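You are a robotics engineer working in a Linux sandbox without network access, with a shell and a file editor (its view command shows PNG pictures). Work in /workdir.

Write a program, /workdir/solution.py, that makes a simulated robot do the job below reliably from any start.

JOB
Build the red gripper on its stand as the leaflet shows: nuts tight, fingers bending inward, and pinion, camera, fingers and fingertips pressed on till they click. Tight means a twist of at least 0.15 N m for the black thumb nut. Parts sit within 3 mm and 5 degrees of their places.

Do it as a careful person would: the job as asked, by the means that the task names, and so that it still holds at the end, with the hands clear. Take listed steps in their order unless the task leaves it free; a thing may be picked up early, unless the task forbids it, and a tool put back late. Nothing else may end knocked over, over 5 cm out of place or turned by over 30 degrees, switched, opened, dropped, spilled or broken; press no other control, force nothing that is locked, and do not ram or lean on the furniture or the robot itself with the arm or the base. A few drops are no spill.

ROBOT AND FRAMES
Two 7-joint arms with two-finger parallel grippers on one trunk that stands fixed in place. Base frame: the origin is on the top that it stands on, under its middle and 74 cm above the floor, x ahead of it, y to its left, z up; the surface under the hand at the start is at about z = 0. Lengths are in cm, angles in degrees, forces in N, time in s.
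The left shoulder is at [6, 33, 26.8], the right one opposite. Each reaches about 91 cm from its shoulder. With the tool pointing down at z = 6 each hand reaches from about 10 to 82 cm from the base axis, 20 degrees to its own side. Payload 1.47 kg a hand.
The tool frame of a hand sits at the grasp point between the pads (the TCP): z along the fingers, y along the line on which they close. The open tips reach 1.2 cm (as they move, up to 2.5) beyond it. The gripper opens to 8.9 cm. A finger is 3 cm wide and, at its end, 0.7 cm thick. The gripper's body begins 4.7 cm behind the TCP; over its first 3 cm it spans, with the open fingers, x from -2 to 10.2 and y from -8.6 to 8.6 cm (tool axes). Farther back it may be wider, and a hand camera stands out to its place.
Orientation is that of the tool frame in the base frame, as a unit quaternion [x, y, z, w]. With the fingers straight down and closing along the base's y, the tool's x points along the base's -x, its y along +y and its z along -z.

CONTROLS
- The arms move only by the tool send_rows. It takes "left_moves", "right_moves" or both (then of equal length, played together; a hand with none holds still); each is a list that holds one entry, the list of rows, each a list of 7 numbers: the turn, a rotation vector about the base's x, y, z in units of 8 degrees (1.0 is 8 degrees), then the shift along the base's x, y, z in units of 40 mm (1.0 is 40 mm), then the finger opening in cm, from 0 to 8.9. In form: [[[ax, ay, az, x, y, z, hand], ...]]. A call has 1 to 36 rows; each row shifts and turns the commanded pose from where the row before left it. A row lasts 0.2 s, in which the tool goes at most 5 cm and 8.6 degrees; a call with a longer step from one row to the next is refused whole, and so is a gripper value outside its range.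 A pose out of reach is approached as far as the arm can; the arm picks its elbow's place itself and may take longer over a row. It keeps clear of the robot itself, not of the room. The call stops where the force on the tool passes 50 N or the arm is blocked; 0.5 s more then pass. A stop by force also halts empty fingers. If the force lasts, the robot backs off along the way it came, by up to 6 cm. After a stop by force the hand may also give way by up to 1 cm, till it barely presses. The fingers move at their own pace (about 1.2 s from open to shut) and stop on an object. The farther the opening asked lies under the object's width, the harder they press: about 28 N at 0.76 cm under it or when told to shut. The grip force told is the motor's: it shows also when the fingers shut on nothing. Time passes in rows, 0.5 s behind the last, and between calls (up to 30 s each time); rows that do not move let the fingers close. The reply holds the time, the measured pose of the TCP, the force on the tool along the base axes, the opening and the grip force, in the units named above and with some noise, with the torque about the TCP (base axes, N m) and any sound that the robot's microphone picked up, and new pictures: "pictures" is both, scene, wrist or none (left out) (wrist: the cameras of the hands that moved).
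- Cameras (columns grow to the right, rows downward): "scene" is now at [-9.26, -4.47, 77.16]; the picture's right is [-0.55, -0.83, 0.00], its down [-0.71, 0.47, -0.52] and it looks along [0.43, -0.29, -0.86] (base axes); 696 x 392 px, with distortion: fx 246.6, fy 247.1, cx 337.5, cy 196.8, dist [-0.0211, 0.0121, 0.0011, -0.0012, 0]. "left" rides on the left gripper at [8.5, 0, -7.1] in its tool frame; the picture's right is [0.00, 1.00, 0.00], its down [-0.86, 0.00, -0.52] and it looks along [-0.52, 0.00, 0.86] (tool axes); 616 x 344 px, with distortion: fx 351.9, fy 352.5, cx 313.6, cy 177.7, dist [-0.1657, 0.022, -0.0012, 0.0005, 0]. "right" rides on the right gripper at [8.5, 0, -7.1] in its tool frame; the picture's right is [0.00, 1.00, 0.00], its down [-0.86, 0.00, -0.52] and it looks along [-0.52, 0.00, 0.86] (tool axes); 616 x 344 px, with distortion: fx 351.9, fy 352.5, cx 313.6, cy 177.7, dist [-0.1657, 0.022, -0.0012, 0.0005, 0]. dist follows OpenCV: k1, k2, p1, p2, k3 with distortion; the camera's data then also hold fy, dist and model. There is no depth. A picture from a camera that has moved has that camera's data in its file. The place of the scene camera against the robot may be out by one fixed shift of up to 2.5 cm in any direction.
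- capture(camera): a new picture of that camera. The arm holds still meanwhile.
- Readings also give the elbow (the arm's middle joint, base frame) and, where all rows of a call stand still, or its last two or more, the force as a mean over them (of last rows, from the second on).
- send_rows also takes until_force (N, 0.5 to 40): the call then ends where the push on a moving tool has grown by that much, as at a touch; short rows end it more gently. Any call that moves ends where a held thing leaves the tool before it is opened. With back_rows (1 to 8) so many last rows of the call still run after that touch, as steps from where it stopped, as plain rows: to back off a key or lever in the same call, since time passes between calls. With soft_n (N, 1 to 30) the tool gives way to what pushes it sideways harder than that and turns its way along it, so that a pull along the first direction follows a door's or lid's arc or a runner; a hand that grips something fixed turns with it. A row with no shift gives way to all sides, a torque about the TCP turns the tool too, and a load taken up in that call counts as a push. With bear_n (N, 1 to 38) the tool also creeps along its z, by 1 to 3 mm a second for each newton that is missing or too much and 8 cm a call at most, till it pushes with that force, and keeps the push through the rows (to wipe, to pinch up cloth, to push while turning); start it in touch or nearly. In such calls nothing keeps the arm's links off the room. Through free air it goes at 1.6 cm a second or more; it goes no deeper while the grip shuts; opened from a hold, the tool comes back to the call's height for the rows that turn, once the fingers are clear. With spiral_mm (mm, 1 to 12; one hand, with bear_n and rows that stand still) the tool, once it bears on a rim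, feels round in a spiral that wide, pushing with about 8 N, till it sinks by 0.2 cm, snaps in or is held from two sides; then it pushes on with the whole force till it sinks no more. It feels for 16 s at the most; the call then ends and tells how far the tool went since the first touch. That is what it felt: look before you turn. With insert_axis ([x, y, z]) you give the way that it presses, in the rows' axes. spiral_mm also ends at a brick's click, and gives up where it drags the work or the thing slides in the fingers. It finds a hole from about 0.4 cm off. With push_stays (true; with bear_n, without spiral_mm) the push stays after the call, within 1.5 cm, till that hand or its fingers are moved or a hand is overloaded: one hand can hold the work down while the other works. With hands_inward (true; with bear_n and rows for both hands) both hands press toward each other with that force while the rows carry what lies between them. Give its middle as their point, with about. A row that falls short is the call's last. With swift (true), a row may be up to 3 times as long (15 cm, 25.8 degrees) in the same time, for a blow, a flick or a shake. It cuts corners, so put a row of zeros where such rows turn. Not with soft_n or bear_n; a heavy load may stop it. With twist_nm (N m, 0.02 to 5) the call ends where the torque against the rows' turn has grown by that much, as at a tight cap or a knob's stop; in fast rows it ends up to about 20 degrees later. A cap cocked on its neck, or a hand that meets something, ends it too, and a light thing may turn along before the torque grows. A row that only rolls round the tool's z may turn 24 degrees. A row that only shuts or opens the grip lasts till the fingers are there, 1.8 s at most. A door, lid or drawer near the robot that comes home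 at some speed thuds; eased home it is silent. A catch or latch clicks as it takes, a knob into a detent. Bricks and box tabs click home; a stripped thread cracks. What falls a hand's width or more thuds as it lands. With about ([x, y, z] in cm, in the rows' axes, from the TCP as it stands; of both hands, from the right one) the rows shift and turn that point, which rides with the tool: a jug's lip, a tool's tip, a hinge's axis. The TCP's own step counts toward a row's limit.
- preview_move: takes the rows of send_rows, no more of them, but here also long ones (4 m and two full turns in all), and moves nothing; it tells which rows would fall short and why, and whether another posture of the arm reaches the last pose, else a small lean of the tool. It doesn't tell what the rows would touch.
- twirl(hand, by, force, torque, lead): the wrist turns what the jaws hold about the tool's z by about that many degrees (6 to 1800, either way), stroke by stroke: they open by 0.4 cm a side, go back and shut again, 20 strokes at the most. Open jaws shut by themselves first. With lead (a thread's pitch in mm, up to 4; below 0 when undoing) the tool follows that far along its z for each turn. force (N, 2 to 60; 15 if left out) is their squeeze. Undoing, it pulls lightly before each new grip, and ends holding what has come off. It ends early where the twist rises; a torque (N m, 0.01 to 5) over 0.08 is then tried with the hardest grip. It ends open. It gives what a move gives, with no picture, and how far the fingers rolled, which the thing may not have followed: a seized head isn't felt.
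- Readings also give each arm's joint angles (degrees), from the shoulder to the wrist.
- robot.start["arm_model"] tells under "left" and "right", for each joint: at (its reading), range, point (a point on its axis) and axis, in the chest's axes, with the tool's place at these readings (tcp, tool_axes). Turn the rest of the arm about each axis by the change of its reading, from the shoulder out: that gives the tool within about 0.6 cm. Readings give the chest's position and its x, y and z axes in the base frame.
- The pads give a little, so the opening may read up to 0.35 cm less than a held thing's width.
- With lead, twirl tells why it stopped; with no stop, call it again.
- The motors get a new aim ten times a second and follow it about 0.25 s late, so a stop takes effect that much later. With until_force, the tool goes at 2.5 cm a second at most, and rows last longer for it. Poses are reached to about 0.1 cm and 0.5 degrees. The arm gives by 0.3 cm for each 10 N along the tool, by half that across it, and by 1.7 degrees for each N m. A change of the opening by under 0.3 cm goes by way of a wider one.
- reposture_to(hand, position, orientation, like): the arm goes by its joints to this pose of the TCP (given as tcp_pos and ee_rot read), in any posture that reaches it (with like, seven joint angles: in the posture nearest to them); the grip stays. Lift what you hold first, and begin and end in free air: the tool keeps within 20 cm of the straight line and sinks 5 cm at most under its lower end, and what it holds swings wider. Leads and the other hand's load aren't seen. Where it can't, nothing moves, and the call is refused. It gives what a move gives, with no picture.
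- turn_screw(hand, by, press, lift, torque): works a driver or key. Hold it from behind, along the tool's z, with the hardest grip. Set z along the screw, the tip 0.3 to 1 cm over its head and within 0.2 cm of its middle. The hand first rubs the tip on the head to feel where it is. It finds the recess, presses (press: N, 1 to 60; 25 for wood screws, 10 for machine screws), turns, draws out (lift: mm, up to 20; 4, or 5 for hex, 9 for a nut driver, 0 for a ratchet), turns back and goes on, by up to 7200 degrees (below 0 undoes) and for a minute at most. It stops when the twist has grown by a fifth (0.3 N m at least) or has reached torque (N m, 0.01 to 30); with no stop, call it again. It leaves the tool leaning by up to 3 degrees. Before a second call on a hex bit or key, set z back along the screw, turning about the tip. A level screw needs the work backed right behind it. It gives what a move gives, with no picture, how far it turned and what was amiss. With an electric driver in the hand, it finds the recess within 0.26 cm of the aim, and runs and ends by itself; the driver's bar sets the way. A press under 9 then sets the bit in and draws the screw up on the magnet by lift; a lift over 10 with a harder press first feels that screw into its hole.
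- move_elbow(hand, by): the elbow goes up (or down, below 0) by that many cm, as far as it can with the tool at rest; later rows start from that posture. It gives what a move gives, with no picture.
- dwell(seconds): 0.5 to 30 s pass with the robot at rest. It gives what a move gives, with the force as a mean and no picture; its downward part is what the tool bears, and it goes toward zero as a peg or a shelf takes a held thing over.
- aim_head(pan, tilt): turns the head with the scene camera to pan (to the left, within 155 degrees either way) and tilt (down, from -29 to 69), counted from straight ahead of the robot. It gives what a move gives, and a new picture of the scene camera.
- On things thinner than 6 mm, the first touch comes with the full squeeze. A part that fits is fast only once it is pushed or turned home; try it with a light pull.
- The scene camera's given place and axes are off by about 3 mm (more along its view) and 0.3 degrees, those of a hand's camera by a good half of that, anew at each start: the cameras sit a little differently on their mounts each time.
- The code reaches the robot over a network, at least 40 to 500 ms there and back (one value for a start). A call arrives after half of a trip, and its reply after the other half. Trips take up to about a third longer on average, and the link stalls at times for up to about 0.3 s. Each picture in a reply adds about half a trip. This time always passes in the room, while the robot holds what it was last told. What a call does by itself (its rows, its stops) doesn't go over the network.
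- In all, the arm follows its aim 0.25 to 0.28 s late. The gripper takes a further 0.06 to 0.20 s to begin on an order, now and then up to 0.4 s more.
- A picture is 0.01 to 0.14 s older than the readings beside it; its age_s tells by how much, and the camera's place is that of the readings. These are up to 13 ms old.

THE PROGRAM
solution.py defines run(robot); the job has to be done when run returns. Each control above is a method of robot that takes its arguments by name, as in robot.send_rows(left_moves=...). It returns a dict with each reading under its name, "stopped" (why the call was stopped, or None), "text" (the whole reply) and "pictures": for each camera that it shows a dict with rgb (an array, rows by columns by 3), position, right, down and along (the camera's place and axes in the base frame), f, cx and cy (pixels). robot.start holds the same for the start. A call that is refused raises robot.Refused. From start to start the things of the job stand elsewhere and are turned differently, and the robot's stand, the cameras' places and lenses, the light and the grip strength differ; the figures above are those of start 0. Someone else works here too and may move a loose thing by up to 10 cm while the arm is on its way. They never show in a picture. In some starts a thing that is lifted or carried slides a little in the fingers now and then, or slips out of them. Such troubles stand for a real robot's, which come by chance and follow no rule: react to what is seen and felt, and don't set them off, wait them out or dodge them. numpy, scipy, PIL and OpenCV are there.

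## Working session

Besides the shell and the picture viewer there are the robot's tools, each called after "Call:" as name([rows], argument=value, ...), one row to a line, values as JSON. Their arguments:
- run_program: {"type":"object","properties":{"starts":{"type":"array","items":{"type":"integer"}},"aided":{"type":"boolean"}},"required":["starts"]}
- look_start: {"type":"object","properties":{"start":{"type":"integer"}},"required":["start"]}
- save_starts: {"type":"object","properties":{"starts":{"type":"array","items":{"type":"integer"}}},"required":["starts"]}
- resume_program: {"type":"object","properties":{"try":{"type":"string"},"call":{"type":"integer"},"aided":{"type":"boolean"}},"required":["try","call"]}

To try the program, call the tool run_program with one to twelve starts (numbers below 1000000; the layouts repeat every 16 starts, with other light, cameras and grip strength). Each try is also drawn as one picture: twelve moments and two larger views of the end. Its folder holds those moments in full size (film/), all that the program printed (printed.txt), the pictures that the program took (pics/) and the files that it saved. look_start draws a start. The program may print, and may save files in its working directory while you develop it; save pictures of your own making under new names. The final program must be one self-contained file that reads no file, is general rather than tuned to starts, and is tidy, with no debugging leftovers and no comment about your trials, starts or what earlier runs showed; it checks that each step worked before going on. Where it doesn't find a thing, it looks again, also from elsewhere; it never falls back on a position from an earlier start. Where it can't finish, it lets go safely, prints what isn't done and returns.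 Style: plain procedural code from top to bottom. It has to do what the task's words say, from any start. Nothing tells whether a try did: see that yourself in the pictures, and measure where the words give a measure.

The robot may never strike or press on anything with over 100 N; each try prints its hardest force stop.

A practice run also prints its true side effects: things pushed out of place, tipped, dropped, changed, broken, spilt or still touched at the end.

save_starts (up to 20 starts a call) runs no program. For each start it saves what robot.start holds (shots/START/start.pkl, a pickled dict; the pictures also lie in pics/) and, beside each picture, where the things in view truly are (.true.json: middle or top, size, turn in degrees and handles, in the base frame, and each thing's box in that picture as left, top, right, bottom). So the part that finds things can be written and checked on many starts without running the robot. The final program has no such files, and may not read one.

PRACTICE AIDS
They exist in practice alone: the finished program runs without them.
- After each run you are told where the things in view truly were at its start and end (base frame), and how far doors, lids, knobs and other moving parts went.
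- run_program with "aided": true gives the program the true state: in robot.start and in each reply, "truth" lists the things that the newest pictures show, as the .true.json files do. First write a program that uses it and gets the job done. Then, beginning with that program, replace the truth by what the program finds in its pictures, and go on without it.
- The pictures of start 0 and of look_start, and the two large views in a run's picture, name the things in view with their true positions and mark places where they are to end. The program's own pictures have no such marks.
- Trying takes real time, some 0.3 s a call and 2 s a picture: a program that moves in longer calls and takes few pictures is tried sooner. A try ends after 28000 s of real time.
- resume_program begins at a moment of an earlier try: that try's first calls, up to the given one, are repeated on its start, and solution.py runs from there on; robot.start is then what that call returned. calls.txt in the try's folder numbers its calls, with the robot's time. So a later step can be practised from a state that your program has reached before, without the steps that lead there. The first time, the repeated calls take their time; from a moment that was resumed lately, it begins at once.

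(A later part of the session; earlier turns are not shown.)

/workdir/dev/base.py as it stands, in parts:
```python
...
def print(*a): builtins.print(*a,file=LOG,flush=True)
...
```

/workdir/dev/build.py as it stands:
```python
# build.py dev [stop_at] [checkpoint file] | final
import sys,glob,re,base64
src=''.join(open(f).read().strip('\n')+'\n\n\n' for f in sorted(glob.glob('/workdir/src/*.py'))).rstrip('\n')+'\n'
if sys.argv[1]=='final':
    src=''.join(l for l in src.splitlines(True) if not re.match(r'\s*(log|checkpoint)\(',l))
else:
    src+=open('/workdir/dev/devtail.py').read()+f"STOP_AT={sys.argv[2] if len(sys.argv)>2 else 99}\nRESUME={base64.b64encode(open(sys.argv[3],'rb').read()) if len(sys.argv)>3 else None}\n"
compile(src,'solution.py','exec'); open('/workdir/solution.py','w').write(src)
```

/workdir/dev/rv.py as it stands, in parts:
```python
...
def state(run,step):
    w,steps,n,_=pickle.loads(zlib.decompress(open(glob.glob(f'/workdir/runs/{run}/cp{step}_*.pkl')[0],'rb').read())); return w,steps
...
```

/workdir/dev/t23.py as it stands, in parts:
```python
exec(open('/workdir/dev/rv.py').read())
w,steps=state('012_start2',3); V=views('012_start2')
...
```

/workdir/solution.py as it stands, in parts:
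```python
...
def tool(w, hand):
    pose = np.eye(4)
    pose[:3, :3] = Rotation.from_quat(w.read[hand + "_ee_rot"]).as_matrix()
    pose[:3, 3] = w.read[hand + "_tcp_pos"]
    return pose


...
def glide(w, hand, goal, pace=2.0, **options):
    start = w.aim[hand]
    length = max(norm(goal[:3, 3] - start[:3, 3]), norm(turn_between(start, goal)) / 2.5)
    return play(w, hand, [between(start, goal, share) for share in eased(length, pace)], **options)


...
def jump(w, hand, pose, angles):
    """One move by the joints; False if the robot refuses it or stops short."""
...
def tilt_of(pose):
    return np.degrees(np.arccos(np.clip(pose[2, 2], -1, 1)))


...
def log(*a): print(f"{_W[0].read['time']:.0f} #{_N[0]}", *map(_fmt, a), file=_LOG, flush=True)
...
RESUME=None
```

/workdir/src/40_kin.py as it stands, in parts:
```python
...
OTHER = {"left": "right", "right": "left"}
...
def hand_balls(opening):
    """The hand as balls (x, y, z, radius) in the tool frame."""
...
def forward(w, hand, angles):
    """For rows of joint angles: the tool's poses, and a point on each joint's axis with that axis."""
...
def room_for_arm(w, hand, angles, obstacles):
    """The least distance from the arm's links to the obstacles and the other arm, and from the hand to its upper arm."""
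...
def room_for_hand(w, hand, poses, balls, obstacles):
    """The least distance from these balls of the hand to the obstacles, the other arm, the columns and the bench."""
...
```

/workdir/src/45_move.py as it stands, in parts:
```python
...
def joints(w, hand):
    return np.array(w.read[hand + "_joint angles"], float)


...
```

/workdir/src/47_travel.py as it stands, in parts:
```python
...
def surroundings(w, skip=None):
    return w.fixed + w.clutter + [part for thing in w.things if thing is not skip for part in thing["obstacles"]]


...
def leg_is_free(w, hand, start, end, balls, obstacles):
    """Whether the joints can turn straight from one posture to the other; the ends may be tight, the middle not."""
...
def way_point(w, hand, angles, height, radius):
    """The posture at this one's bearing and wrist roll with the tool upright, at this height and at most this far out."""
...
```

```bash
cd /workdir; for s in 1 9; do echo == $s; cut -c1-230 runs/014_start$s/log.txt | head -70; done
```

```text
== 1
64 #36 === STEP 0 driver cpu 17.746
64 #36 fetch driver left [20.757 35.937] 0.000 1.366 (0 0 0 0 0.700) [  31  -12  -35  163  165  -28 -164] True 16.555 1.279
101 #47 calibrate left 3 [-0.131  0.149  0.138  0.166 -0.097 -0.035 -0.024  0.252  0.062] 0.758 [29.12  12.083  0.   ]
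108 #51   seen (([21.03  35.913] 0.830 0.821 0.250))
117 #52   down False [-0.12  -0.083  0.089]
119 #53   grip 1.190 23.800 (-1.100 -0.400 -0.500)
119 #54   load driver [-0.019  0.027 -0.     0.    -0.    -0.12 ] 0.573
123 #55 bring [29.386  8.487 16.961] [  46   -8    0  155    0   33 -134] 1.636 0.987
123 #56 REFUSED reposture_to it found no way there; nothing moved
123 #56 REFUSED reposture_to it found no way there; nothing moved
123 #56 REFUSED reposture_to it found no way there; nothing moved
123 #55   no way left [  63  -53  -35  150  152  -78 -132] [  46  -21    0  148    0   53 -134] 3
125 #57 REFUSED reposture_to it found no way there; nothing moved
125 #57 REFUSED reposture_to it found no way there; nothing moved
125 #57 REFUSED reposture_to it found no way there; nothing moved
125 #56 bring [29.348  8.526 16.961] [ 46  -8   0 155   0  33  47] 1.633 0.987
125 #57 REFUSED reposture_to it found no way there; nothing moved
125 #57 REFUSED reposture_to it found no way there; nothing moved
125 #57 REFUSED reposture_to it found no way there; nothing moved
125 #56   no way left [  67  -48  -39  141  152  -81 -135] [ 46 -21   0 148   0  53  47] 3
128 #58 REFUSED reposture_to it found no way there; nothing moved
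128 #58 REFUSED reposture_to it found no way there; nothing moved
128 #58 REFUSED reposture_to it found no way there; nothing moved
128 #57 set down driver [16. -2.  0.] 0.000 [ 74   1   0 151   0  29  44] -2.350 -14.353
128 #58 REFUSED reposture_to it found no way there; nothing moved
128 #58 REFUSED reposture_to it found no way there; nothing moved
128 #58 REFUSED reposture_to it found no way there; nothing moved
128 #57   no way left [  71  -44  -43  132  152  -84 -137] [ 74 -10   0 148   0  43  44] 3
131 #59 REFUSED reposture_to it found no way there; nothing moved
131 #59 REFUSED reposture_to it found no way there; nothing moved
131 #59 REFUSED reposture_to it found no way there; nothing moved
131 #58 set down driver [16. -2.  0.] 0.000 [ 74   1   0 151   0  28  15] -2.307 None
131 #59 REFUSED reposture_to it found no way there; nothing moved
131 #59 REFUSED reposture_to it found no way there; nothing moved
131 #59 REFUSED reposture_to it found no way there; nothing moved
131 #58   no way left [  77  -39  -48  122  152  -87 -141] [ 74 -10   0 148   0  43  14] 3
133 #60 REFUSED reposture_to it found no way there; nothing moved
133 #60 REFUSED reposture_to it found no way there; nothing moved
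133 #60 REFUSED reposture_to it found no way there; nothing moved
133 #59 set down driver [16. -2.  0.] 0.000 [ 74   1   0 151   0  29 104] -2.276 None
133 #60 REFUSED reposture_to it found no way there; nothing moved
133 #60 REFUSED reposture_to it found no way there; nothing moved
133 #60 REFUSED reposture_to it found no way there; nothing moved
133 #59   no way left [  84  -35  -55  112  152  -90 -144] [ 74 -10   0 148   0  43 104] 3
136 #61 REFUSED reposture_to it found no way there; nothing moved
136 #61 REFUSED reposture_to it found no way there; nothing moved
136 #61 REFUSED reposture_to it found no way there; nothing moved
136 #60 set down driver [16. -2.  0.] 0.000 [ 74   1   0 151   0  28 -76] -2.207 None
136 #61 REFUSED reposture_to it found no way there; nothing moved
136 #61 REFUSED reposture_to it found no way there; nothing moved
136 #61 REFUSED reposture_to it found no way there; nothing moved
136 #60   no way left [  88  -30  -54  110  156  -88 -140] [ 74 -10   0 148   0  42 -76] 3
138 #62 REFUSED reposture_to it found no way there; nothing moved
138 #62 REFUSED reposture_to it found no way there; nothing moved
138 #62 REFUSED reposture_to it found no way there; nothing moved
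138 #61 END
== 9
54 #33 === STEP 0 driver cpu 19.491
54 #33 fetch driver right [21.636 -8.017] 0.000 1.409 (0 0 0 0 0) [ 58  -9   0 164   0  25 -61] True 8.270 2.670
82 #40 calibrate right 3 [ 0.063 -0.077  0.385 -0.022  0.004 -0.012  0.023  0.057 -0.019] 0.813 [ 29.229 -38.024   0.   ]
88 #43   seen (([21.772 -7.732] 0.912 0.752 0.250))
93 #44   down False [0.058 0.062 0.089]
94 #45   grip 1.190 25.000 (-0.200 0.900 -0.400)
94 #46   load driver [-0.003  0.029 -0.    -0.     0.     0.081] 0.597
96 #47 bring [ 29.281 -41.625  16.148] [-20 -26   0 172   0  34 -20] 5.382 0.171
101 #51   stand [ 29.297 -38.066  -0.022] [ 0.018  0.011 -0.022  0.004  0.003  0.027] 0.771
101 #51   load driver [-0.148 -0.018 -0.003 -0.    -2.433  0.   ] 0.774
101 #51   off [-0.024  0.075 -9.627] [-0.064  0.096  0.052]
102 #52   settled [0.034 0.025 0.027] [0.065 0.133 0.063]
102 #53   stand [ 29.262 -38.074   0.023] [ 0.009 -0.035  0.023  0.006  0.003 -0.081] 0.717
102 #53   load driver [-0.254 -0.016  0.148 -0.    -2.996  0.   ] 0.730
102 #53 SLID
102 #53   off [-0.348 -0.066 -1.898] [ 0.059 -3.131 -0.073]
104 #55   settled [ 0.028 -0.054 -0.032] [-0.063  0.152  0.069]
107 #56   sink 4 [0.128 0.006 0.488] (-0.200 0.200 1.500) True 
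124 #57   spiral [ 0.148 -0.124  0.418] (right joints allow a turn about the tool's z of: [220.0, -200.0] the right tool went since the first touch: [-0.01, -0.12, -0.04])
126 #59   stand [ 29.299 -38.076   0.02 ] [0.001 0.038 0.02  0.006 0.005 0.034] 0.721
126 #59   load driver [-0.005  0.002 -0.005  0.    -0.805 -0.   ] 0.699
126 #59   off [ 0.218 -0.025 -3.522] [-1.02  -1.39  -0.529]
128 #60   settled [ 0.082 -0.025 -0.008] [ 0.002 -0.44  -0.074]
128 #61   stand [ 29.291 -38.075   0.03 ] [-0.001 -0.008  0.03   0.006  0.004 -0.033] 0.708
128 #61   load driver [ 0.021 -0.001 -0.153 -0.     3.292 -0.   ] 0.701
128 #61 SLID
128 #61   off [ 0.048 -0.001 -1.517] [ 0.041  3.795 -0.   ]
129 #62   settled [ 0.022  0.011 -0.003] [-0.032  0.1    0.009]
130 #63   sink 4 [ 0.102 -0.049  1.597] (0.200 -0.800 0.400) True 
149 #64   spiral [0.212 0.051 0.237] (right joints allow a turn about the tool's z of: [220.0, -200.0] the right tool went since the first touch: [0.04, 0.12, -0.01])
153 #67   stand [ 29.299 -38.05    0.005] [-0.025  0.008  0.005  0.005  0.002  0.056] 0.772
153 #67   built driver [-0.05  -0.014  0.    -0.003] 0.796
153 #67   built driver [-0.    -0.     0.039  0.   ] 0.574
153 #67 === STEP 1 servo cpu 20.997
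153 #67 fetch servo left [ 10.831 -19.867] 0.000 1.210 (0 0 -15 0 0) [  85   21    0  129  -10   15 -160] True 15.107 2.979
159 #70 calibrate left 0 [0. 0. 0. 0. 0. 0. 0. 0. 0.] 0.000 [ 29.299 -38.05    0.005]
169 #75   seen (([ 10.757 -19.901] 0.809 0.673 -0.000))
174 #76   down False [ 0.178 -0.013  0.068]
176 #77   grip 2.200 24.900 (-0.400 0.400 0.400)
176 #78   load servo [ 0.042 -0.161  0.     0.     0.    -0.18 ] 0.490
178 #79 bring [ 29.466 -36.811  16.524] [ 70  54   0  66   7  46 156] 3.364 0.321
178 #79   no way left [  79   10    7  131   -9   25 -161] [ 70  48   0  60   6  57 157] 0
180 #80   no way left [  74    4    6  138   -5   24 -169] [ 70  48   0  60   6  57 157] 1
182 #81   no way left [  74   -1    7  135   -3   31 -171] [ 70  48   0  60   6  57 157] 2
182 #81 set down servo [ 14. -14.   0.] 0.000 [  82   15    0  135  -30   24 -101] -3.968 -13.373
194 #85 fetch servo left [ 14. -14.] 0.000 1.300 (0 0 -15 0 0.700) [  83   15    0  134  -29   25 -101] True 10.385 3.335
197 #86 calibrate left 0 [0. 0. 0. 0. 0. 0. 0. 0. 0.] 0.000 [ 29.299 -38.05    0.005]
200 #89   seen (([ 13.756 -14.001] 0.823 0.693 -0.000))
204 #90   down False [0.199 0.081 0.048]
206 #91   grip 2.190 25.200 (-0.800 0.700 0.300)
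206 #92   load servo [ 0.02  -0.169 -0.    -0.     0.     0.282] 0.517
208 #93 bring [ 29.472 -36.827  17.118] [ 70  54   0  66   7  46 155] 1.965 0.917
208 #93   no way left [  79    4    7  135  -22   35 -106] [ 70  48   0  60   6  58 157] 0
210 #94   no way left [  75    4    4  134  -21   34 -114] [ 70  48   0  60   6  58 157] 1
212 #95   no way left [  72    2    4  131  -18   38 -121] [ 70  48   0  60   6  58 157] 2
212 #95 set down servo [ 14. -14.   0.] 0.000 [  82   14    0  135  -30   24 -101] -3.965 -13.494
223 #99 fetch servo left [ 14. -14.] 0.000 1.300 (0 0 -15 0 0.700) [  83   15    0  134  -29   25 -101] True 10.383 3.335
226 #100 calibrate left 0 [0. 0. 0. 0. 0. 0. 0. 0. 0.] 0.000 [ 29.299 -38.05    0.005]
229 #103   seen (([ 13.956 -13.982] 0.810 0.751 -0.000))
233 #104   down False [-0.032  0.071 -0.012]
235 #105   grip 2.220 25.000 (0.200 -0.500 -0.300)
235 #106   load servo [ 0.119 -0.166 -0.    -0.     0.     0.279] 0.502
237 #107 bring [ 29.465 -36.722  17.143] [ 70  53   0  67   7  46 155] 1.930 0.940
237 #107   no way left [  79    4    6  135  -23   35 -106] [ 70  48   0  61   6  57 157] 0
239 #108   no way left [  75    4    4  134  -21   34 -114] [ 70  48   0  61   6  57 157] 1
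241 #109   no way left [  73    2    3  132  -18   38 -121] [ 70  48   0  61   6  57 157] 2
241 #109 set down servo [ 14. -12.   0.] 0.000 [ 85  15   0 132 -27  35 -73] -3.902 -13.332
252 #113 fetch servo left [ 14. -12.] 0.000 1.300 (0 0 -15 0 0) [ 84  16   0 132 -27  34 -72] True 10.442 4.000
255 #114 calibrate left 0 [0. 0. 0. 0. 0. 0. 0. 0. 0.] 0.000 [ 29.299 -38.05    0.005]
258 #117   seen (([ 13.779 -12.073] 0.867 0.672 -0.000))
```

```bash
cd /workdir; for s in 3 7; do echo == $s; grep -v "REFUSED" runs/014_start$s/log.txt | cut -c1-200 | head -48; done; grep -c REFUSED runs/014_start*/log.txt
```

```text
== 3
61 #33 === STEP 0 driver cpu 20.490
61 #33 fetch driver left [ 11.334 -12.538] 0.000 1.414 (0 0 0 0 0.700) [ 83  15   0 131   0  34 -21] True 9.530 1.945
108 #46 calibrate left 3 [ 0.311 -0.075 -0.263  0.032  0.055 -0.031 -0.213 -0.11  -0.102] 0.762 [ 29.275 -28.138   0.   ]
116 #50   seen (([ 11.144 -12.281] 0.821 0.804 0.250))
123 #53   down False [ 0.306 -0.079 -0.131]
125 #54   grip 1.200 28.100 (-0.800 -1.100 -1.000)
125 #55   load driver [-0.085 -0.008  0.     0.    -0.     0.293] 0.579
128 #56 set down driver [20. -4.  0.] 0.000 [ 69   7   0 145   0  28   9] -4.037 -17.476
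139 #60 fetch driver left [20. -4.] 0.000 1.300 (0 0 0 0 0) [ 69   7   0 144   0  28   9] True 6.442 4.000
142 #63   seen (([19.862 -3.928] 0.727 0.750 0.250))
147 #64   down False [ 0.238 -0.032 -0.071]
149 #65   grip 1.180 27.900 (-0.600 0.100 0.300)
149 #66   load driver [-0.009 -0.012  0.     0.    -0.     0.153] 0.623
152 #67 bring [ 29.164 -31.506  16.113] [  70   54    0   63    0   63 -110] 5.111 0.133
153 #68   no way left [ 68  -9   1 138   0  51   9] [  70   50    0   55    0   75 -110] 1
156 #69   no way left [ 68 -12   2 134   0  58   9] [  70   50    0   55    0   75 -110] 2
158 #70   no way left [ 67 -14   2 130   0  65   9] [  70   50    0   55    0   75 -110] 3
158 #70 bring [ 29.159 -31.544  16.113] [70 55  0 62  0 64 70] 5.123 0.133
158 #70   no way left [ 67 -14   2 130   0  65   9] [70 51  0 53  0 77 70] 0
160 #71   no way left [ 67 -15   2 124   0  71   8] [70 51  0 53  0 77 70] 1
162 #72   no way left [ 66 -16   2 118   0  78   8] [70 51  0 53  0 77 70] 2
162 #72 set down driver [20. -4.  0.] 0.000 [ 69   7   0 144   0  29  39] -4.040 -17.239
173 #76 fetch driver left [20. -4.] 0.000 1.300 (0 0 0 0 0) [ 69   7   0 144   0  28  39] True 6.467 4.000
175 #79   seen (([19.864 -3.942] 0.700 0.761 0.250))
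181 #80   down False [ 0.236 -0.168 -0.061]
182 #81   grip 1.170 28.400 (0.100 0.100 0.300)
182 #82   load driver [ 0.145 -0.008  0.     0.     0.     0.049] 0.567
185 #83 bring [ 29.311 -31.529  16.095] [70 54  0 62  0 63 70] 5.370 0.118
189 #86   stand [ 29.162 -27.916   0.008] [-0.009 -0.003  0.008  0.003  0.     0.058] 0.750
189 #86   load driver [-0.211  0.002  0.271  0.    -3.098 -0.   ] 0.800
189 #86 SLID
189 #86   off [ -0.176  -0.08  -10.017] [ 0.211 -3.205  0.023]
191 #87   settled [-0.004  0.     0.017] [ 0.13  -0.118 -0.01 ]
191 #88   stand [ 29.133 -27.936   0.036] [ 0.02  -0.028  0.036  0.001  0.001 -0.109] 0.705
191 #88   load driver [-0.149  0.01   0.226 -0.    -0.881 -0.   ] 0.696
191 #88 SLID
191 #88   off [-0.154  0.007 -1.856] [-0.251 -0.793 -0.149]
193 #89   settled [0.024 0.013 0.026] [-0.217 -0.011  0.364]
196 #90   sink 4 [ 0.144 -0.017  0.566] (1.800 -0.600 0.300) True 
213 #91   spiral [ 0.454 -0.147  0.456] (left joints allow a turn about the tool's z of: [260.0, -120.0] the left tool went since the first touch: [0.32, -0.11, -0.11])
215 #93   stand [ 29.159 -27.916   0.023] [-0.02   0.026  0.023  0.005  0.003 -0.   ] 0.715
215 #93   load driver [-0.037  0.006  0.058  0.    -0.03  -0.   ] 0.702
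215 #93   off [-0.61   0.293 -3.476] [-0.697 -3.161 -0.176]
217 #94   settled [ 0.11  -0.053  0.166] [0.682 0.412 0.525]
217 #95   stand [ 29.129 -27.93    0.005] [ 0.014 -0.03   0.005  0.007 -0.002 -0.013] 0.704
217 #95   load driver [-0.029  0.007  0.054 -0.    -0.105 -0.   ] 0.677
217 #95   off [-0.096  0.043 -1.828] [-0.521 -0.376 -0.638]
220 #97   settled [ 0.116  0.027 -0.032] [0.425 0.144 0.061]
== 7
17 #10   no way left [-10   2  -5 104   0  56   0] [118 -44   0 138  18  88 -98] 0
19 #11   no way left [-10   2  -5  97   0  63   0] [118 -44   0 138  18  88 -98] 1
21 #12   no way left [-10   3  -6  90   0  70   0] [118 -44   0 138  18  88 -98] 2
26 #15   no way left [ 88 -61   1 150   2  73  -2] [138 -24   0 125  18  80 -95] 0
28 #16   no way left [ 87 -58   1 142   2  78  -2] [138 -24   0 125  18  80 -95] 1
30 #17   no way left [ 87 -56  -3 136  -1  82  -5] [138 -24   0 125  18  80 -95] 2
30 #17   no way left [ 87 -56  -3 136  -1  82  -5] [135 -38   0 139   0  61   0] 0
31 #18   no way left [ 86 -52  -3 127   0  87  -6] [135 -38   0 139   0  61   0] 1
33 #19   no way left [ 86 -48  -2 118   0  92  -6] [135 -38   0 139   0  61   0] 2
33 #19   no way left [ 86 -48  -2 118   0  92  -6] [144  -5   0 108 -18  78  93] 0
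35 #20   no way left [ 87 -44  -6 111  -1  95  -9] [144  -5   0 108 -18  78  93] 1
37 #21   no way left [ 86 -39  -6 100  -1 101  -9] [144  -5   0 108 -18  78  93] 2
37 #21   no way left [ 86 -39  -6 100  -1 101  -9] [142  15   0  84 -18  81  90] 0
39 #22   no way left [ 88 -34  -7  88  -1 107  -9] [142  15   0  84 -18  81  90] 1
40 #23   no way left [ 88 -27 -11  76  -1 113 -13] [142  15   0  84 -18  81  90] 2
40 #23   no way left [ 88 -27 -11  76  -1 113 -13] [141  -5   0 108  18  78 -93] 0
42 #24   no way left [ 88 -17 -13  58   1 122 -15] [141  -5   0 108  18  78 -93] 1
44 #25   no way left [ 86 -11 -22  50   4 125 -24] [141  -5   0 108  18  78 -93] 2
44 #25   no way left [ 86 -11 -22  50   4 125 -24] [142  47   0  34 -18  98  84] 0
46 #26   no way left [ 75   3 -40  32  22 133 -37] [142  47   0  34 -18  98  84] 1
48 #27   no way left [ 75  -3 -38  36  17 135 -40] [142  47   0  34 -18  98  84] 2
48 #27   no way left [ 75  -3 -38  36  17 135 -40] [147 -24   0 125 -18  80  95] 0
50 #28   no way left [ 74  -6 -42  34  17 139 -44] [147 -24   0 125 -18  80  95] 1
52 #29   no way left [ 76  -8 -28  37  12 136 -34] [147 -24   0 125 -18  80  95] 2
52 #29   no way left [ 76  -8 -28  37  12 136 -34] [150 -38   0 139   0  61   0] 0
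54 #30   no way left [ 74  -8 -36  32  15 143 -39] [150 -38   0 139   0  61   0] 1
56 #31   no way left [ 72 -14 -28  32  11 146 -35] [150 -38   0 139   0  61   0] 2
56 #31   no way left [ 72 -14 -28  32  11 146 -35] [157  15   0  84 -18  81  90] 0
56 #31   no way left [ 72 -14 -28  32  11 146 -35] [152 -44   0 138 -18  88  98] 0
70 #39   no way left [ 88 -38   2 139   1  61  -1] [133 -44   0 138  18  88 -98] 0
72 #40   no way left [ 86 -38  -2 134   1  66  -5] [133 -44   0 138  18  88 -98] 1
74 #41   no way left [ 85 -36  -5 128   0  70  -9] [133 -44   0 138  18  88 -98] 2
74 #41   no way left [ 85 -36  -5 128   0  70  -9] [150 -61   0 150   0  73   0] 0
76 #42   no way left [ 84 -34  -4 120   0  76  -9] [150 -61   0 150   0  73   0] 1
78 #43   no way left [ 85 -31  -8 112   0  81 -12] [150 -61   0 150   0  73   0] 2
78 #43   no way left [ 85 -31  -8 112   0  81 -12] [135 -61   0 150   0  73   0] 0
80 #44   no way left [ 85 -28  -8 103   0  87 -12] [135 -61   0 150   0  73   0] 1
81 #45   no way left [ 84 -24  -8  92   1  93 -13] [135 -61   0 150   0  73   0] 2
81 #45   no way left [ 84 -24  -8  92   1  93 -13] [159  -5   0 108 -18  78  93] 0
83 #46   no way left [ 84 -18  -8  80   2 100 -13] [159  -5   0 108 -18  78  93] 1
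85 #47   no way left [ 84 -11  -8  64   3 109 -14] [159  -5   0 108 -18  78  93] 2
85 #47   no way left [ 84 -11  -8  64   3 109 -14] [137 -44   0 138 -18  88  98] 0
87 #48   no way left [ 81   3 -11  37   8 123 -15] [137 -44   0 138 -18  88  98] 1
89 #49   no way left [ 76   0 -14  39  10 125 -21] [137 -44   0 138 -18  88  98] 2
89 #49   no way left [ 76   0 -14  39  10 125 -21] [162 -24   0 125 -18  80  95] 0
91 #50   no way left [ 70   0 -20  36  15 129 -29] [162 -24   0 125 -18  80  95] 1
92 #51   no way left [ 68  -6 -20  41  13 130 -32] [162 -24   0 125 -18  80  95] 2
92 #51   no way left [ 68  -6 -20  41  13 130 -32] [107 -44   0 138 -18  88  98] 0
runs/014_start1/log.txt:36
runs/014_start3/log.txt:1
runs/014_start7/log.txt:10
runs/014_start9/log.txt:0
```

```bash
cd /workdir; grep -E "^(4[6-9]|5[0-6]) " runs/014_start1/texts.txt | sed -E 's/right_[a-z_ ]+: [^|]*\| //g; s/chest[^|]*\| //g' | cut -c1-520; cat dev/rv.py; cat dev/lib.py | head -60
```

```text
46 reposture_to {'hand': 'left'} time: 101.1 | left_tcp_pos: [29.17, 12.12, 16.56] | left_ee_rot: [-0.258, 0.966, -0.001, -0.001] | left_wrist_force: [0.9, -0.8, 0.2] | left_torque: [0.0, 0.01, -0.03] | left_gripper_width: 8.88 | left_grasp_force: 0.1 | left_joint angles: [42.5, -27.0, -0.4, 153.3, -0.1, 53.6, -108.0] | left_elbow: [-0.33, 38.82, 55.47] | head pan, tilt: [-0.1, 62.0]
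48 send_rows {} time: 103.2 | left_tcp_pos: [29.17, 12.11, 16.56] | left_ee_rot: [-0.259, 0.966, -0.001, -0.001] | left_wrist_force: [0.1, -0.4, -0.3] | left_mean force: [0.07, -0.19, -0.08] | left_torque: [0.01, -0.01, -0.01] | left_gripper_width: 2.99 | left_grasp_force: 0.0 | left_joint angles: [42.5, -27.0, -0.4, 153.3, -0.1, 53.6, -107.9] | left_elbow: [-0.33, 38.82, 55.47] | left joints allow a turn about the tool's z of: [120.0, -330.0] | head pan, tilt: [-0.1, 62.0]
49 reposture_to {'hand': 'left'} time: 105.5 | left_tcp_pos: [48.36, 18.57, 37.4] | left_ee_rot: [0.696, -0.453, 0.556, -0.032] | left_wrist_force: [0.7, 0.0, 0.5] | left_torque: [-0.01, 0.0, 0.05] | left_gripper_width: 2.99 | left_grasp_force: 0.1 | left_joint angles: [50.0, -39.9, -17.3, 153.7, 68.8, -11.1, -112.4] | left_elbow: [-2.64, 45.51, 52.36] | head pan, tilt: [-0.1, 62.0]
50 reposture_to {'hand': 'left'} time: 107.8 | left_tcp_pos: [20.73, 35.9, 22.72] | left_ee_rot: [0.999, 0.045, 0.002, 0.0] | left_wrist_force: [0.7, -0.2, -0.1] | left_torque: [-0.02, 0.02, -0.01] | left_gripper_width: 2.99 | left_grasp_force: 0.0 | left_joint angles: [60.4, -52.2, -34.6, 150.8, 152.5, -77.2, -130.9] | left_elbow: [-1.6, 52.57, 48.23] | head pan, tilt: [-0.1, 62.0]
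52 send_rows {'until_force': 5} time: 117.2 | left_tcp_pos: [20.91, 35.83, 4.85] | left_ee_rot: [1.0, 0.018, 0.001, 0.0] | left_wrist_force: [-0.6, 0.0, -0.2] | left_torque: [0.01, 0.0, 0.0] | left_gripper_width: 2.99 | left_grasp_force: 0.0 | left_joint angles: [69.5, -31.0, -59.9, 168.5, 133.4, -37.9, -124.5] | left_elbow: [5.71, 46.52, 53.45] | left joints allow a turn about the tool's z of: [80.0, -150.0] | head pan, tilt: [-0.1, 62.0]
53 send_rows {} time: 118.7 | left_tcp_pos: [20.91, 35.83, 4.85] | left_ee_rot: [1.0, 0.018, 0.001, 0.0] | left_wrist_force: [-1.1, -0.4, -0.5] | left_mean force: [0.26, -0.03, -0.09] | left_torque: [0.02, 0.0, 0.01] | left_gripper_width: 1.19 | left_grasp_force: 23.8 | left_joint angles: [69.5, -31.0, -59.9, 168.5, 133.4, -37.9, -124.5] | left_elbow: [5.71, 46.52, 53.45] | left joints allow a turn about the tool's z of: [80.0, -150.0] | head pan, tilt: [-0.1, 62.0]
55 send_rows {} time: 123.3 | left_tcp_pos: [20.92, 35.77, 22.95] | left_ee_rot: [1.0, 0.018, 0.001, 0.0] | left_wrist_force: [-0.4, 0.5, 0.4] | left_torque: [0.01, 0.0, 0.0] | left_gripper_width: 1.19 | left_grasp_force: 23.8 | left_joint angles: [62.6, -52.7, -35.2, 150.4, 151.9, -78.0, -132.2] | left_elbow: [-0.66, 52.78, 47.87] | left joints allow a turn about the tool's z of: [70.0, -150.0] | head pan, tilt: [-0.1, 62.0]
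56 send_rows {} time: 125.3 | left_tcp_pos: [23.97, 35.85, 25.88] | left_ee_rot: [1.0, 0.018, 0.001, 0.0] | left_wrist_force: [0.0, 0.4, 0.2] | left_torque: [-0.03, 0.01, 0.04] | left_gripper_width: 1.19 | left_grasp_force: 23.9 | left_joint angles: [66.7, -48.1, -39.1, 141.4, 151.5, -80.6, -134.6] | left_elbow: [1.36, 51.65, 49.2] | left joints allow a turn about the tool's z of: [60.0, -350.0] | head pan, tilt: [-0.1, 62.0]
exec(open('/workdir/dev/lib.py').read())
import zlib,time
np.set_printoptions(precision=3,suppress=True,linewidth=200)
def views(run):
    out={}; f=open(f'/workdir/runs/{run}/views.pkl','rb')
    while True:
        try: d=pickle.load(f)
        except Exception: return out
        out[d['n']]=d
def vw(d):
    v=dict(d['view']); v['rgb']=cv2.imdecode(v['rgb'],1); v['tone']=cv2.GaussianBlur(np.sqrt(v['rgb'].astype(np.float32)+10),(0,0),0.6); return v
def state(run,step):
    w,steps,n,_=pickle.loads(zlib.decompress(open(glob.glob(f'/workdir/runs/{run}/cp{step}_*.pkl')[0],'rb').read())); return w,steps
def zoom(v,P,half,size=300,gamma=.75):
    uv=project(v,np.array(P,float)); k=size/2/(half*v['focal'][0]/norm(v['pose'][:3,3]-P)); M=np.array([[-k,0,size/2+k*uv[0]],[0,-k,size/2+k*uv[1]]])
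    return np.uint8(255*(cv2.warpAffine(v['rgb'][:,:,::-1],M,(size,size),flags=cv2.INTER_CUBIC)/255.)**gamma),M
def show(run,ns,cols=2,over=True):
    V=views(run); ims=[]
    for n in ns:
        d=V[n]; v=vw(d); im=v['rgb'][:,:,::-1].copy()
        if over:
            for k,p,b in d['things']:
                if not b: draw(v,SHAPES[k],p,im,r=6)
        im=im[::-1,::-1].copy(); cv2.putText(im,f'{run} #{n}',(3,14),0,.5,(0,0,255),1); ims.append(im)
    return ims
if __name__=='__main__' and sys.argv[0].endswith('rv.py'):
    ims=[]
    for a in sys.argv[1:]:
        r,ns=a.split(':'); ims+=show(r,map(int,ns.split(',')))
    cv2.imwrite('/workdir/v/a.png',grid(ims,2))
import glob,sys,pickle,types
sys.path.insert(0,'/workdir/dev')
for _f in sorted(glob.glob('/workdir/src/*.py')): exec(compile(open(_f).read(),_f,'exec'))
from cam import crop,grid,load
log=lambda *a:None
def fake(s):
    d=pickle.load(open(f'/workdir/shots/{s}/start.pkl','rb'))
    return types.SimpleNamespace(arm_model=d['arm_model'],chest=np.array(d['chest position']),read=d)
def draw(view,m,pose,im,M=None,col=(0,255,0),blockers=(),r=12):
    loc=inverse(view['pose'])@pose; idx=edge_points(view,m,loc,blockers); uv=pixels(view,carry(loc,m['points'][idx]))
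    if M is not None: uv=uv@M[:,:2].T+M[:,2]
    for u in uv: cv2.circle(im,(int(u[0]*16),int(u[1]*16)),r,col,-1,cv2.LINE_AA,4)
    return im
```

```bash
cd /workdir; cat > dev/t24.py <<'EOF'
exec(open('/workdir/dev/rv.py').read())
w,steps=state('014_start9',1)
print(w.arm_model['left']['range'])
print({h:w.rest.get(h) for h in OTHER}, {h:joints(w,h) for h in OTHER})
import re
for l in open('runs/014_start9/texts.txt'):
    if l.startswith(('68 ','69 ','70 ','79 ')): print(l[:20], re.findall(r'(?:left|right)_joint angles: [^|]*',l))
w.rest['right']=np.array(eval([re.findall(r'right_joint angles: ([^|]*)',l)[0] for l in open('runs/014_start9/texts.txt') if l.startswith('79 ')][0]))
a=np.array([79,10,7,131,-9,25,-161.]); b=np.array([70,48,0,60,6,57,157.])
ob=surroundings(w); balls=hand_balls(2.2)
def rep(a,b):
    an=np.linspace(a,b,12); P=forward(w,'left',an)[0]
    print(P[[0,-1],:3,3].ravel(),'arm',room_for_arm(w,'left',an,ob),'hand',room_for_hand(w,'left',P,balls,ob), leg_is_free(w,'left',a,b,balls,ob))
rep(a,b)
for h,r in [(16,70),(23,70),(32,66)]:
    f,l=way_point(w,'left',a,h,r),way_point(w,'left',b,h,r); print(h,f,l)
    if f is not None and l is not None: rep(a,f); rep(f,l); rep(l,b)
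EOF
python3 dev/t24.py; grep -v "no way" runs/014_start7/log.txt | cut -c1-200 | head -90 | tail -75
```

```text
[[-175.0, 175.0], [-116.0, 118.0], [-175.0, 175.0], [-3.0, 181.0], [-175.0, 175.0], [-95.0, 178.0], [-175.0, 175.0]]
{'left': array([-106.2,  -31.4,   -2.8,  120.7,   -1.1,   90.7,    1.6]), 'right': array([-106.2,  -31.6,   -2.5,  120.9,   -1.5,   90.6,    1.5])} {'left': array([-105.9,  -31.3,   -2.9,  120.6,   -1.4,   90.8,    1.7]), 'right': array([-17. , -44. ,  -3.2, 164.9,  -2.6,  58.6, -17.5])}
68 reposture_to {'ha ['left_joint angles: [-105.9, -31.3, -2.9, 120.6, -1.3, 90.8, 1.7] ', 'right_joint angles: [-61.7, -37.6, -3.2, 142.7, -2.2, 74.6, -7.9] ']
69 reposture_to {'ha ['left_joint angles: [-105.9, -31.3, -2.9, 120.6, -1.3, 90.8, 1.7] ', 'right_joint angles: [-106.5, -31.7, -2.4, 120.9, -1.2, 90.4, 1.6] ']
70 send_rows {} time ['left_joint angles: [-105.9, -31.3, -2.9, 120.6, -1.4, 90.8, 1.7] ', 'right_joint angles: [-106.3, -31.7, -2.4, 120.9, -1.4, 90.4, 1.6] ']
79 send_rows {} time ['left_joint angles: [78.8, 9.8, 6.8, 130.9, -9.0, 25.1, -161.2] ', 'right_joint angles: [-106.3, -31.7, -2.4, 120.9, -1.4, 90.4, 1.6] ']
[  9.871 -18.08   10.977  29.671 -37.136  17.503] arm [ 3.053  0.532 -1.409 -2.555 -2.759 -2.075 -0.998 -0.66   0.092  1.069  1.774  2.517] hand [ 4.     1.051 -0.275 -3.614 -4.955 -0.016  1.277  3.568  4.     4.     4.     4.   ] False
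16 [  86.753    3.385    0.     124.758   -0.006   51.848 -167.709] [ 69.982  51.134   0.     49.845  -0.007  79.012 159.658]
[  9.871 -18.08   10.977   8.608 -13.217  16.   ] arm [ 3.053  2.641  2.182  1.741  1.32   0.92   0.545  0.196 -0.126 -0.417 -0.675 -0.899] hand [4. 4. 4. 4. 4. 4. 4. 4. 4. 4. 4. 4.] True
[  8.608 -13.217  16.     29.542 -31.647  17.503] arm [-0.899 -3.503 -5.475 -6.421 -6.08  -4.898 -4.712 -3.843 -2.483 -0.819  0.865  2.082] hand [ 4.     0.717 -1.597 -2.18  -5.543 -2.516 -1.301  1.207  3.576  4.     4.     4.   ] False
[ 29.542 -31.647  17.503  29.671 -37.136  17.503] arm [2.082 2.109 2.139 2.171 2.206 2.243 2.282 2.324 2.368 2.415 2.465 2.517] hand [4. 4. 4. 4. 4. 4. 4. 4. 4. 4. 4. 4.] True
23 [  86.753   -1.213    0.     118.012   -0.005   63.193 -167.71 ] [ 69.983  55.922   0.     32.297  -0.007  91.766 159.657]
[  9.871 -18.08   10.977   8.608 -13.217  23.   ] arm [ 3.053  2.174  1.292  0.483 -0.234 -0.841 -1.318 -1.648 -1.816 -1.989 -2.69  -3.251] hand [4.    4.    4.    3.992 3.387 2.87  2.458 2.167 1.953 1.636 1.454 1.423] True
[  8.608 -13.217  23.     29.541 -31.646  22.999] arm [-3.251 -6.138 -8.089 -8.32  -7.346 -7.436 -6.539 -4.993 -3.114 -1.896 -0.427  1.278] hand [ 1.423 -1.463 -3.701 -4.669 -6.274 -3.892 -2.211  0.1    1.255  4.     4.     4.   ] False
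[ 29.541 -31.646  22.999  29.671 -37.136  17.503] arm [1.278 1.463 1.663 1.878 1.925 1.951 1.995 2.059 2.142 2.246 2.371 2.517] hand [4. 4. 4. 4. 4. 4. 4. 4. 4. 4. 4. 4.] True
32 [  86.753   -3.252    0.     105.464   -0.004   77.78  -167.711] None
176 #92 SLID
176 #92   off [-0.198  0.103 -1.741] [ 1.824  1.601 -0.231]
177 #93   settled [ 0.018  0.017 -0.009] [ 0.034  0.251 -0.319]
178 #94   sink 4 [-0.012 -0.053  1.521] (0.700 0.500 1.600) True 
192 #95 STOP send_rows stopped in row 2 (left hand): it sank and bears again, or is held from two sides; the commanded pose is now the measured one
192 #95   spiral [ 0.368 -0.353  0.401] (left joints allow a turn about the tool's z of: [180.0, -220.0] the left tool went since the first touch: [0.34, -0.29, -1.11] stopped in row 2 (left hand): it
193 #97   stand [29.26  16.076  0.045] [-0.008  0.038  0.045  0.004 -0.     0.01 ] 0.627
193 #97   load driver [ 0.173 -0.011 -0.143 -0.    -2.135  0.   ] 0.550
193 #97   off [-0.408  0.403 -3.982] [0.652 1.177 0.391]
195 #98   settled [-0.052 -0.013 -0.028] [0.154 0.09  0.203]
195 #99   stand [29.278 16.069  0.061] [-0.007  0.017  0.061  0.005  0.001 -0.102] 0.625
195 #99   load driver [ 0.121 -0.004 -0.098  0.    -1.622  0.   ] 0.531
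195 #99   off [ 0.089  0.011 -1.649] [-0.12  -0.097 -0.187]
197 #101   settled [ 0.011 -0.031 -0.031] [-0.181 -0.266 -0.284]
198 #102   sink 4 [ 0.021 -0.071  1.599] (-0.100 -0.100 -0.200) True 
212 #103 STOP send_rows stopped in row 2 (left hand): it sank and bears again, or is held from two sides; the commanded pose is now the measured one
212 #103   spiral [ 0.331 -0.481  0.479] (left joints allow a turn about the tool's z of: [180.0, -220.0] the left tool went since the first touch: [0.28, -0.39, -1.11] stopped in row 2 (left hand): i
214 #105   stand [29.268 16.083  0.035] [-0.003 -0.017  0.035  0.007 -0.001  0.126] 0.643
214 #105   load driver [ 0.166 -0.011 -0.148 -0.    -2.223  0.   ] 0.507
214 #105   off [-0.425  0.538 -3.919] [ 0.255  1.246 -0.218]
215 #106   settled [-0.055 -0.028 -0.031] [-0.05   0.162  0.116]
215 #107   stand [29.253 16.088  0.072] [ 0.007 -0.014  0.072  0.005  0.001 -0.068] 0.638
215 #107   load driver [-0.255 -0.016  0.104 -0.     4.508  0.   ] 0.567
215 #107 SLID
215 #107   off [-0.084  0.138 -1.722] [ 3.286  2.97  -0.237]
216 #108   settled [-0.006 -0.008 -0.008] [ 0.192 -0.166 -0.292]
217 #109   sink 4 [0.014 0.032 1.642] (1.100 -0.200 1.100) True 
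223 #110 STOP send_rows stopped in row 2 (left hand): it sank and bears again, or is held from two sides; the commanded pose is now the measured one
223 #110   spiral [-0.086 -0.138  1.652] (left joints allow a turn about the tool's z of: [180.0, -180.0] the left tool went since the first touch: [-0.16, -0.1, 0.04] stopped in row 2 (left hand): it
225 #111 set down driver [28. -6.  0.] 0.000 [ 63  18   0 128 -14  40 -45] -2.649 -15.805
238 #117 fetch driver left [28. -6.] 0.000 1.300 (0 0 0 0 0) [ 61  15   0 133   0  32 -59] True 6.720 4.000
240 #120   seen (([28.63  -5.016] 0.743 0.680 0.250))
246 #122   down False [-0.14  -0.014  0.009]
248 #123   grip 1.200 27.900 (-0.600 0.200 -0.800)
248 #124   load driver [ 0.007 -0.005 -0.     0.    -0.     0.213] 0.491
250 #125 bring [26.699 13.538 16.189] [ 43 -17   0 166   0  31  -2] 5.179 0.142
253 #128   stand [29.3   16.102  0.025] [-0.043  0.023  0.025  0.001 -0.     0.116] 0.687
253 #128   load driver [-0.126  0.012  0.091  0.     3.445 -0.   ] 0.603
253 #128 SLID
253 #128   off [-0.059 -0.022 -9.82 ] [2.535 2.328 0.268]
254 #129   settled [-0.061  0.022 -0.06 ] [ 0.165 -0.359  0.34 ]
254 #130   stand [29.265 16.099  0.061] [ 0.027 -0.022  0.061  0.004  0.    -0.108] 0.625
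254 #130   load driver [-0.17   0.005  0.084  0.     4.037 -0.   ] 0.628
254 #130 SLID
254 #130   off [-0.009  0.078 -1.633] [ 2.679  3.15  -0.453]
256 #131   settled [-0.031 -0.028 -0.047] [-0.217  0.439 -0.088]
258 #132   sink 4 [-0.001 -0.018  1.383] (0.700 0.200 1.200) True 
269 #133 STOP send_rows stopped in row 2 (left hand): it sank and bears again, or is held from two sides; the commanded pose is now the measured one
269 #133   spiral [ 0.459 -0.288  0.343] (left joints allow a turn about the tool's z of: [180.0, -220.0] the left tool went since the first touch: [0.43, -0.23, -1.04] stopped in row 2 (left hand): i
271 #135   stand [29.252 16.079  0.047] [ 0.023  0.005  0.047  0.007 -0.001  0.061] 0.657
271 #135   load driver [ 0.187 -0.005 -0.16  -0.    -1.484  0.   ] 0.511
271 #135   off [-0.484  0.267 -3.89 ] [ 1.333 -0.214 -0.522]
272 #136   settled [ 0.024  0.013 -0.05 ] [-0.228  0.265 -0.035]
272 #137   stand [29.267 16.068  0.063] [-0.003  0.018  0.063  0.006 -0.001 -0.083] 0.633
272 #137   load driver [-0.226  0.011  0.081  0.     5.107 -0.   ] 0.637
272 #137 SLID
272 #137   off [-0.068  0.047 -1.679] [ 4.015  3.442 -0.078]
274 #138   settled [-0.002 -0.007 -0.031] [-0.038 -0.497  0.089]
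275 #139   sink 4 [ 0.008 -0.007  1.379] (-0.200 -0.400 0.400) True 
292 #140   spiral [ 0.108 -0.417  1.289] (left joints allow a turn about the tool's z of: [180.0, -180.0] the left tool went since the first touch: [0.07, -0.35, -0.06])
294 #142   stand [29.24  16.103  0.049] [-0.006 -0.043  0.049  0.005 -0.001  0.005] 0.676
294 #142   load driver [ 0.573 -0.017 -0.361 -0.    -4.763  0.   ] 0.541
294 #142 SLID
294 #142   off [ 0.477  0.128 -3.128] [-4.995 -2.689  1.014]
295 #143   settled [-0.027 -0.018  0.018] [ 0.176 -0.306 -0.356]
295 #144   stand [29.221 16.097  0.048] [ 0.018 -0.009  0.048  0.006 -0.001  0.018] 0.645
295 #144   load driver [-0.335 -0.002  0.156  0.     6.145  0.   ] 0.614
295 #144 SLID
295 #144   off [-0.07   0.116 -1.859] [4.251 4.532 0.382]
298 #146   settled [ 0.     0.034 -0.001] [-0.202  0.002 -0.072]
300 #147   sink 4 [-0.03   0.004  1.079] (0.500 0.000 0.800) True 
315 #148 STOP send_rows stopped in row 2 (left hand): it sank and bears again, or is held from two sides; the commanded pose is now the measured one
315 #148   spiral [ 0.45  -0.576  0.349] (left joints allow a turn about the tool's z of: [170.0, -180.0] the left tool went since the first touch: [0.43, -0.54, -0.69] stopped in row 2 (left hand): i
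317 #149 set down driver [30. 46.  0.] 0.000 [-25  -5   0 157  -9  41 -17] -3.063 -15.066
328 #154 fetch driver left [30. 46.] 0.000 1.300 (0 0 0 0 0) [-28 -14   0 169   0  25 -28] True 7.461 4.000
```

```bash
cd /workdir; cat > dev/x4.py <<'EOF'
def run(robot):
    w, steps, _N[0], _ = pickle.loads(zlib.decompress(base64.b64decode(RESUME))); w.robot = robot; w.read.update(robot.start); _W[0] = w
    h='left'; w.aim[h]=tool(w,h); w.grip[h]=0
    def go(a):
        a=np.array(a,float); P=forward(w,h,a)[0][0]; ok=jump(w,h,P,a); log(ok,a,P[:3,3],'tilt',180-tilt_of(P),'now',joints(w,h)); return ok
    a0=joints(w,h)
    a=np.array([30,-20,0,130,170,-60,-132.]); go(a)
    for j6 in (-45,-30,-15,0,15):
        b=a.copy(); b[5]=j6; go(b)
    go(a)
    for b in ([30,-20,0,130,130,-50,-100],[30,-20,0,130,100,-30,-70],[30,-20,0,130,85,0,-50],[30,-20,0,130,0,60,40]): go(b)
    go(a)
    # by rows: tilt till the wrist is straight, then ask for the other posture
    b=a.copy(); b[5]=-4; P=forward(w,h,b)[0][0]; glide(w,h,P); log('rows',joints(w,h),w.read['stopped'])
    c=joints(w,h); c[4]-=170; c[6]+=170; c[5]*=-1; log(jump(w,h,tool(w,h),c),joints(w,h))
    go([30,-20,0,130,0,60,40])
    log('END')
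EOF
python3 dev/build.py dev 99 runs/014_start1/cp0_36.pkl; cat dev/x4.py >> solution.py; grep -n "^55\|^56" runs/014_start1/calls.txt | cut -c1-150; head -3 runs/014_start1/calls.txt | cut -c1-200; sed -n 52,62p runs/014_start1/calls.txt | cut -c1-100
```

```text
55:55 123.3 s send_rows
56:56 125.3 s send_rows
1 1.7 s aim_head
2 4.3 s aim_head
3 6.2 s aim_head
52 117.2 s send_rows
53 118.7 s send_rows
54 118.8 s capture
55 123.3 s send_rows
56 125.3 s send_rows
57 127.7 s send_rows
58 130.6 s send_rows
59 133.0 s send_rows
60 135.7 s send_rows
61 138.1 s send_rows
```

Call:
resume_program(try="014_start1", call=55)

```text
start 1: the program ran to its end; ended at 143 s after 15 calls; force stops 0; side effects: gr driver is still touched; picture: runs/015_start1/film.png
truly, at the start (base frame, cm): servo motor middle [19.5, -12.6, 2.5], turned 179.0 degrees; spacer sleeve middle [7.4, 20.4, 1.1], turned 151.0 degrees; spacer sleeve middle [12.1, 18.1, 1.1], turned -71.0 degrees; spacer sleeve middle [30.7, 26.1, 1.1], turned -50.0 degrees; guide deck middle [38.4, 31.5, 0.8], turned -80.0 degrees; slotted cover middle [32.1, -3.8, 0.7], turned 179.0 degrees; toothed slider middle [24.4, 29.9, 1.6], turned 94.0 degrees; toothed slider middle [28.6, -22.1, 1.6], turned 70.0 degrees; black thumb nut middle [12.5, 23.5, 1.0], turned -150.0 degrees; black thumb nut middle [28.0, -16.0, 1.0], turned 85.0 degrees; black thumb nut middle [19.1, 6.0, 1.0], turned -164.0 degrees; black thumb nut middle [23.5, -27.6, 1.0], turned -173.0 degrees; brass pinion middle [39.1, 16.6, 0.5], turned 148.0 degrees; gripper finger middle [11.9, 6.8, 2.9], turned -147.0 degrees; rubber fingertip middle [16.7, 13.5, 1.0], turned -179.0 degrees; gripper finger middle [38.7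, -17.1, 2.9], turned -127.0 degrees
truly, at the end (base frame, cm): servo motor middle [19.5, -12.6, 2.5], turned 179.0 degrees; motor driver middle [42.4, 12.0, 25.6], turned -81.0 degrees; spacer sleeve middle [7.4, 20.4, 1.1], turned 151.0 degrees; spacer sleeve middle [12.1, 18.1, 1.1], turned -71.0 degrees; spacer sleeve middle [30.7, 26.1, 1.1], turned -50.0 degrees; spacer sleeve middle [19.4, 39.7, 1.1], turned 90.0 degrees; guide deck middle [38.4, 31.5, 0.8], turned -80.0 degrees; slotted cover middle [32.1, -3.8, 0.7], turned 179.0 degrees; toothed slider middle [24.4, 29.9, 1.6], turned 94.0 degrees; toothed slider middle [28.6, -22.1, 1.6], turned 70.0 degrees; black thumb nut middle [12.5, 23.5, 1.0], turned -150.0 degrees; black thumb nut middle [28.0, -16.0, 1.0], turned 85.0 degrees; black thumb nut middle [19.1, 6.0, 1.0], turned -164.0 degrees; black thumb nut middle [23.5, -27.6, 1.0], turned -173.0 degrees; brass pinion middle [39.1, 16.6, 0.5], turned 148.0 degrees; gripper finger middle [11.9, 6.8, 2.9], turned -147.0 degrees
```

```bash
cd /workdir; cut -c1-220 runs/015_start1/log.txt
```

```text
121 #37 True [  30  -20    0  130  170  -60 -132] [31.275 23.413 26.448] tilt 13.470 now [  32  -20   -2  130  169  -60 -131]
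122 #38 True [  30  -20    0  130  170  -45 -132] [36.899 19.694 26.458] tilt 26.322 now [  34  -20   -3  130  168  -46 -130]
123 #39 True [  30  -20    0  130  170  -30 -132] [42.172 15.866 28.19 ] tilt 40.619 now [  34  -20   -2  130  166  -30 -127]
124 #40 True [  30  -20    0  130  170  -15 -132] [46.734 12.189 31.525] tilt 55.244 now [  34  -20   -2  130  163  -15 -125]
126 #41 True [  30  -20    0  130  170    0 -132] [50.276  8.915 36.236] tilt 69.986 now [  24  -20    7  130  164    0 -123]
127 #42 True [  30  -20    0  130  170   15 -132] [52.555  6.265 42.001] tilt 84.774 now [  26  -20    4  130  168   15 -129]
129 #43 True [  30  -20    0  130  170  -60 -132] [31.275 23.413 26.448] tilt 13.470 now [  32  -20   -2  130  169  -60 -131]
130 #44 True [  30  -20    0  130  130  -50 -100] [44.508 31.774 33.904] tilt 46.948 now [  31  -20    0  130  130  -50 -100]
132 #45 True [ 30 -20   0 130 100 -30 -70] [54.401 26.535 42.61 ] tilt 67.792 now [ 29 -20   1 130 100 -30 -70]
133 #46 True [ 30 -20   0 130  85   0 -50] [55.818 12.939 43.89 ] tilt 69.986 now [ 30 -20   0 130  85   0 -50]
136 #47 True [ 30 -20   0 130   0  60  40] [41.946 12.211 28.728] tilt 9.995 now [ 30 -20   0 130   0  60  40]
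136 #48 REFUSED reposture_to it found no way there; nothing moved
136 #47 False [  30  -20    0  130  170  -60 -132] [31.275 23.413 26.448] tilt 13.470 now [ 30 -20   0 130   0  60  40]
140 #48 rows [ 33 -23  -5 156   0 -19  36] None
140 #49 REFUSED reposture_to it found no way there; nothing moved
140 #48 False [ 33 -23  -5 156   0 -19  36]
143 #49 True [ 30 -20   0 130   0  60  40] [41.946 12.211 28.728] tilt 9.995 now [ 29 -20   1 130   0  60  40]
143 #49 END
```

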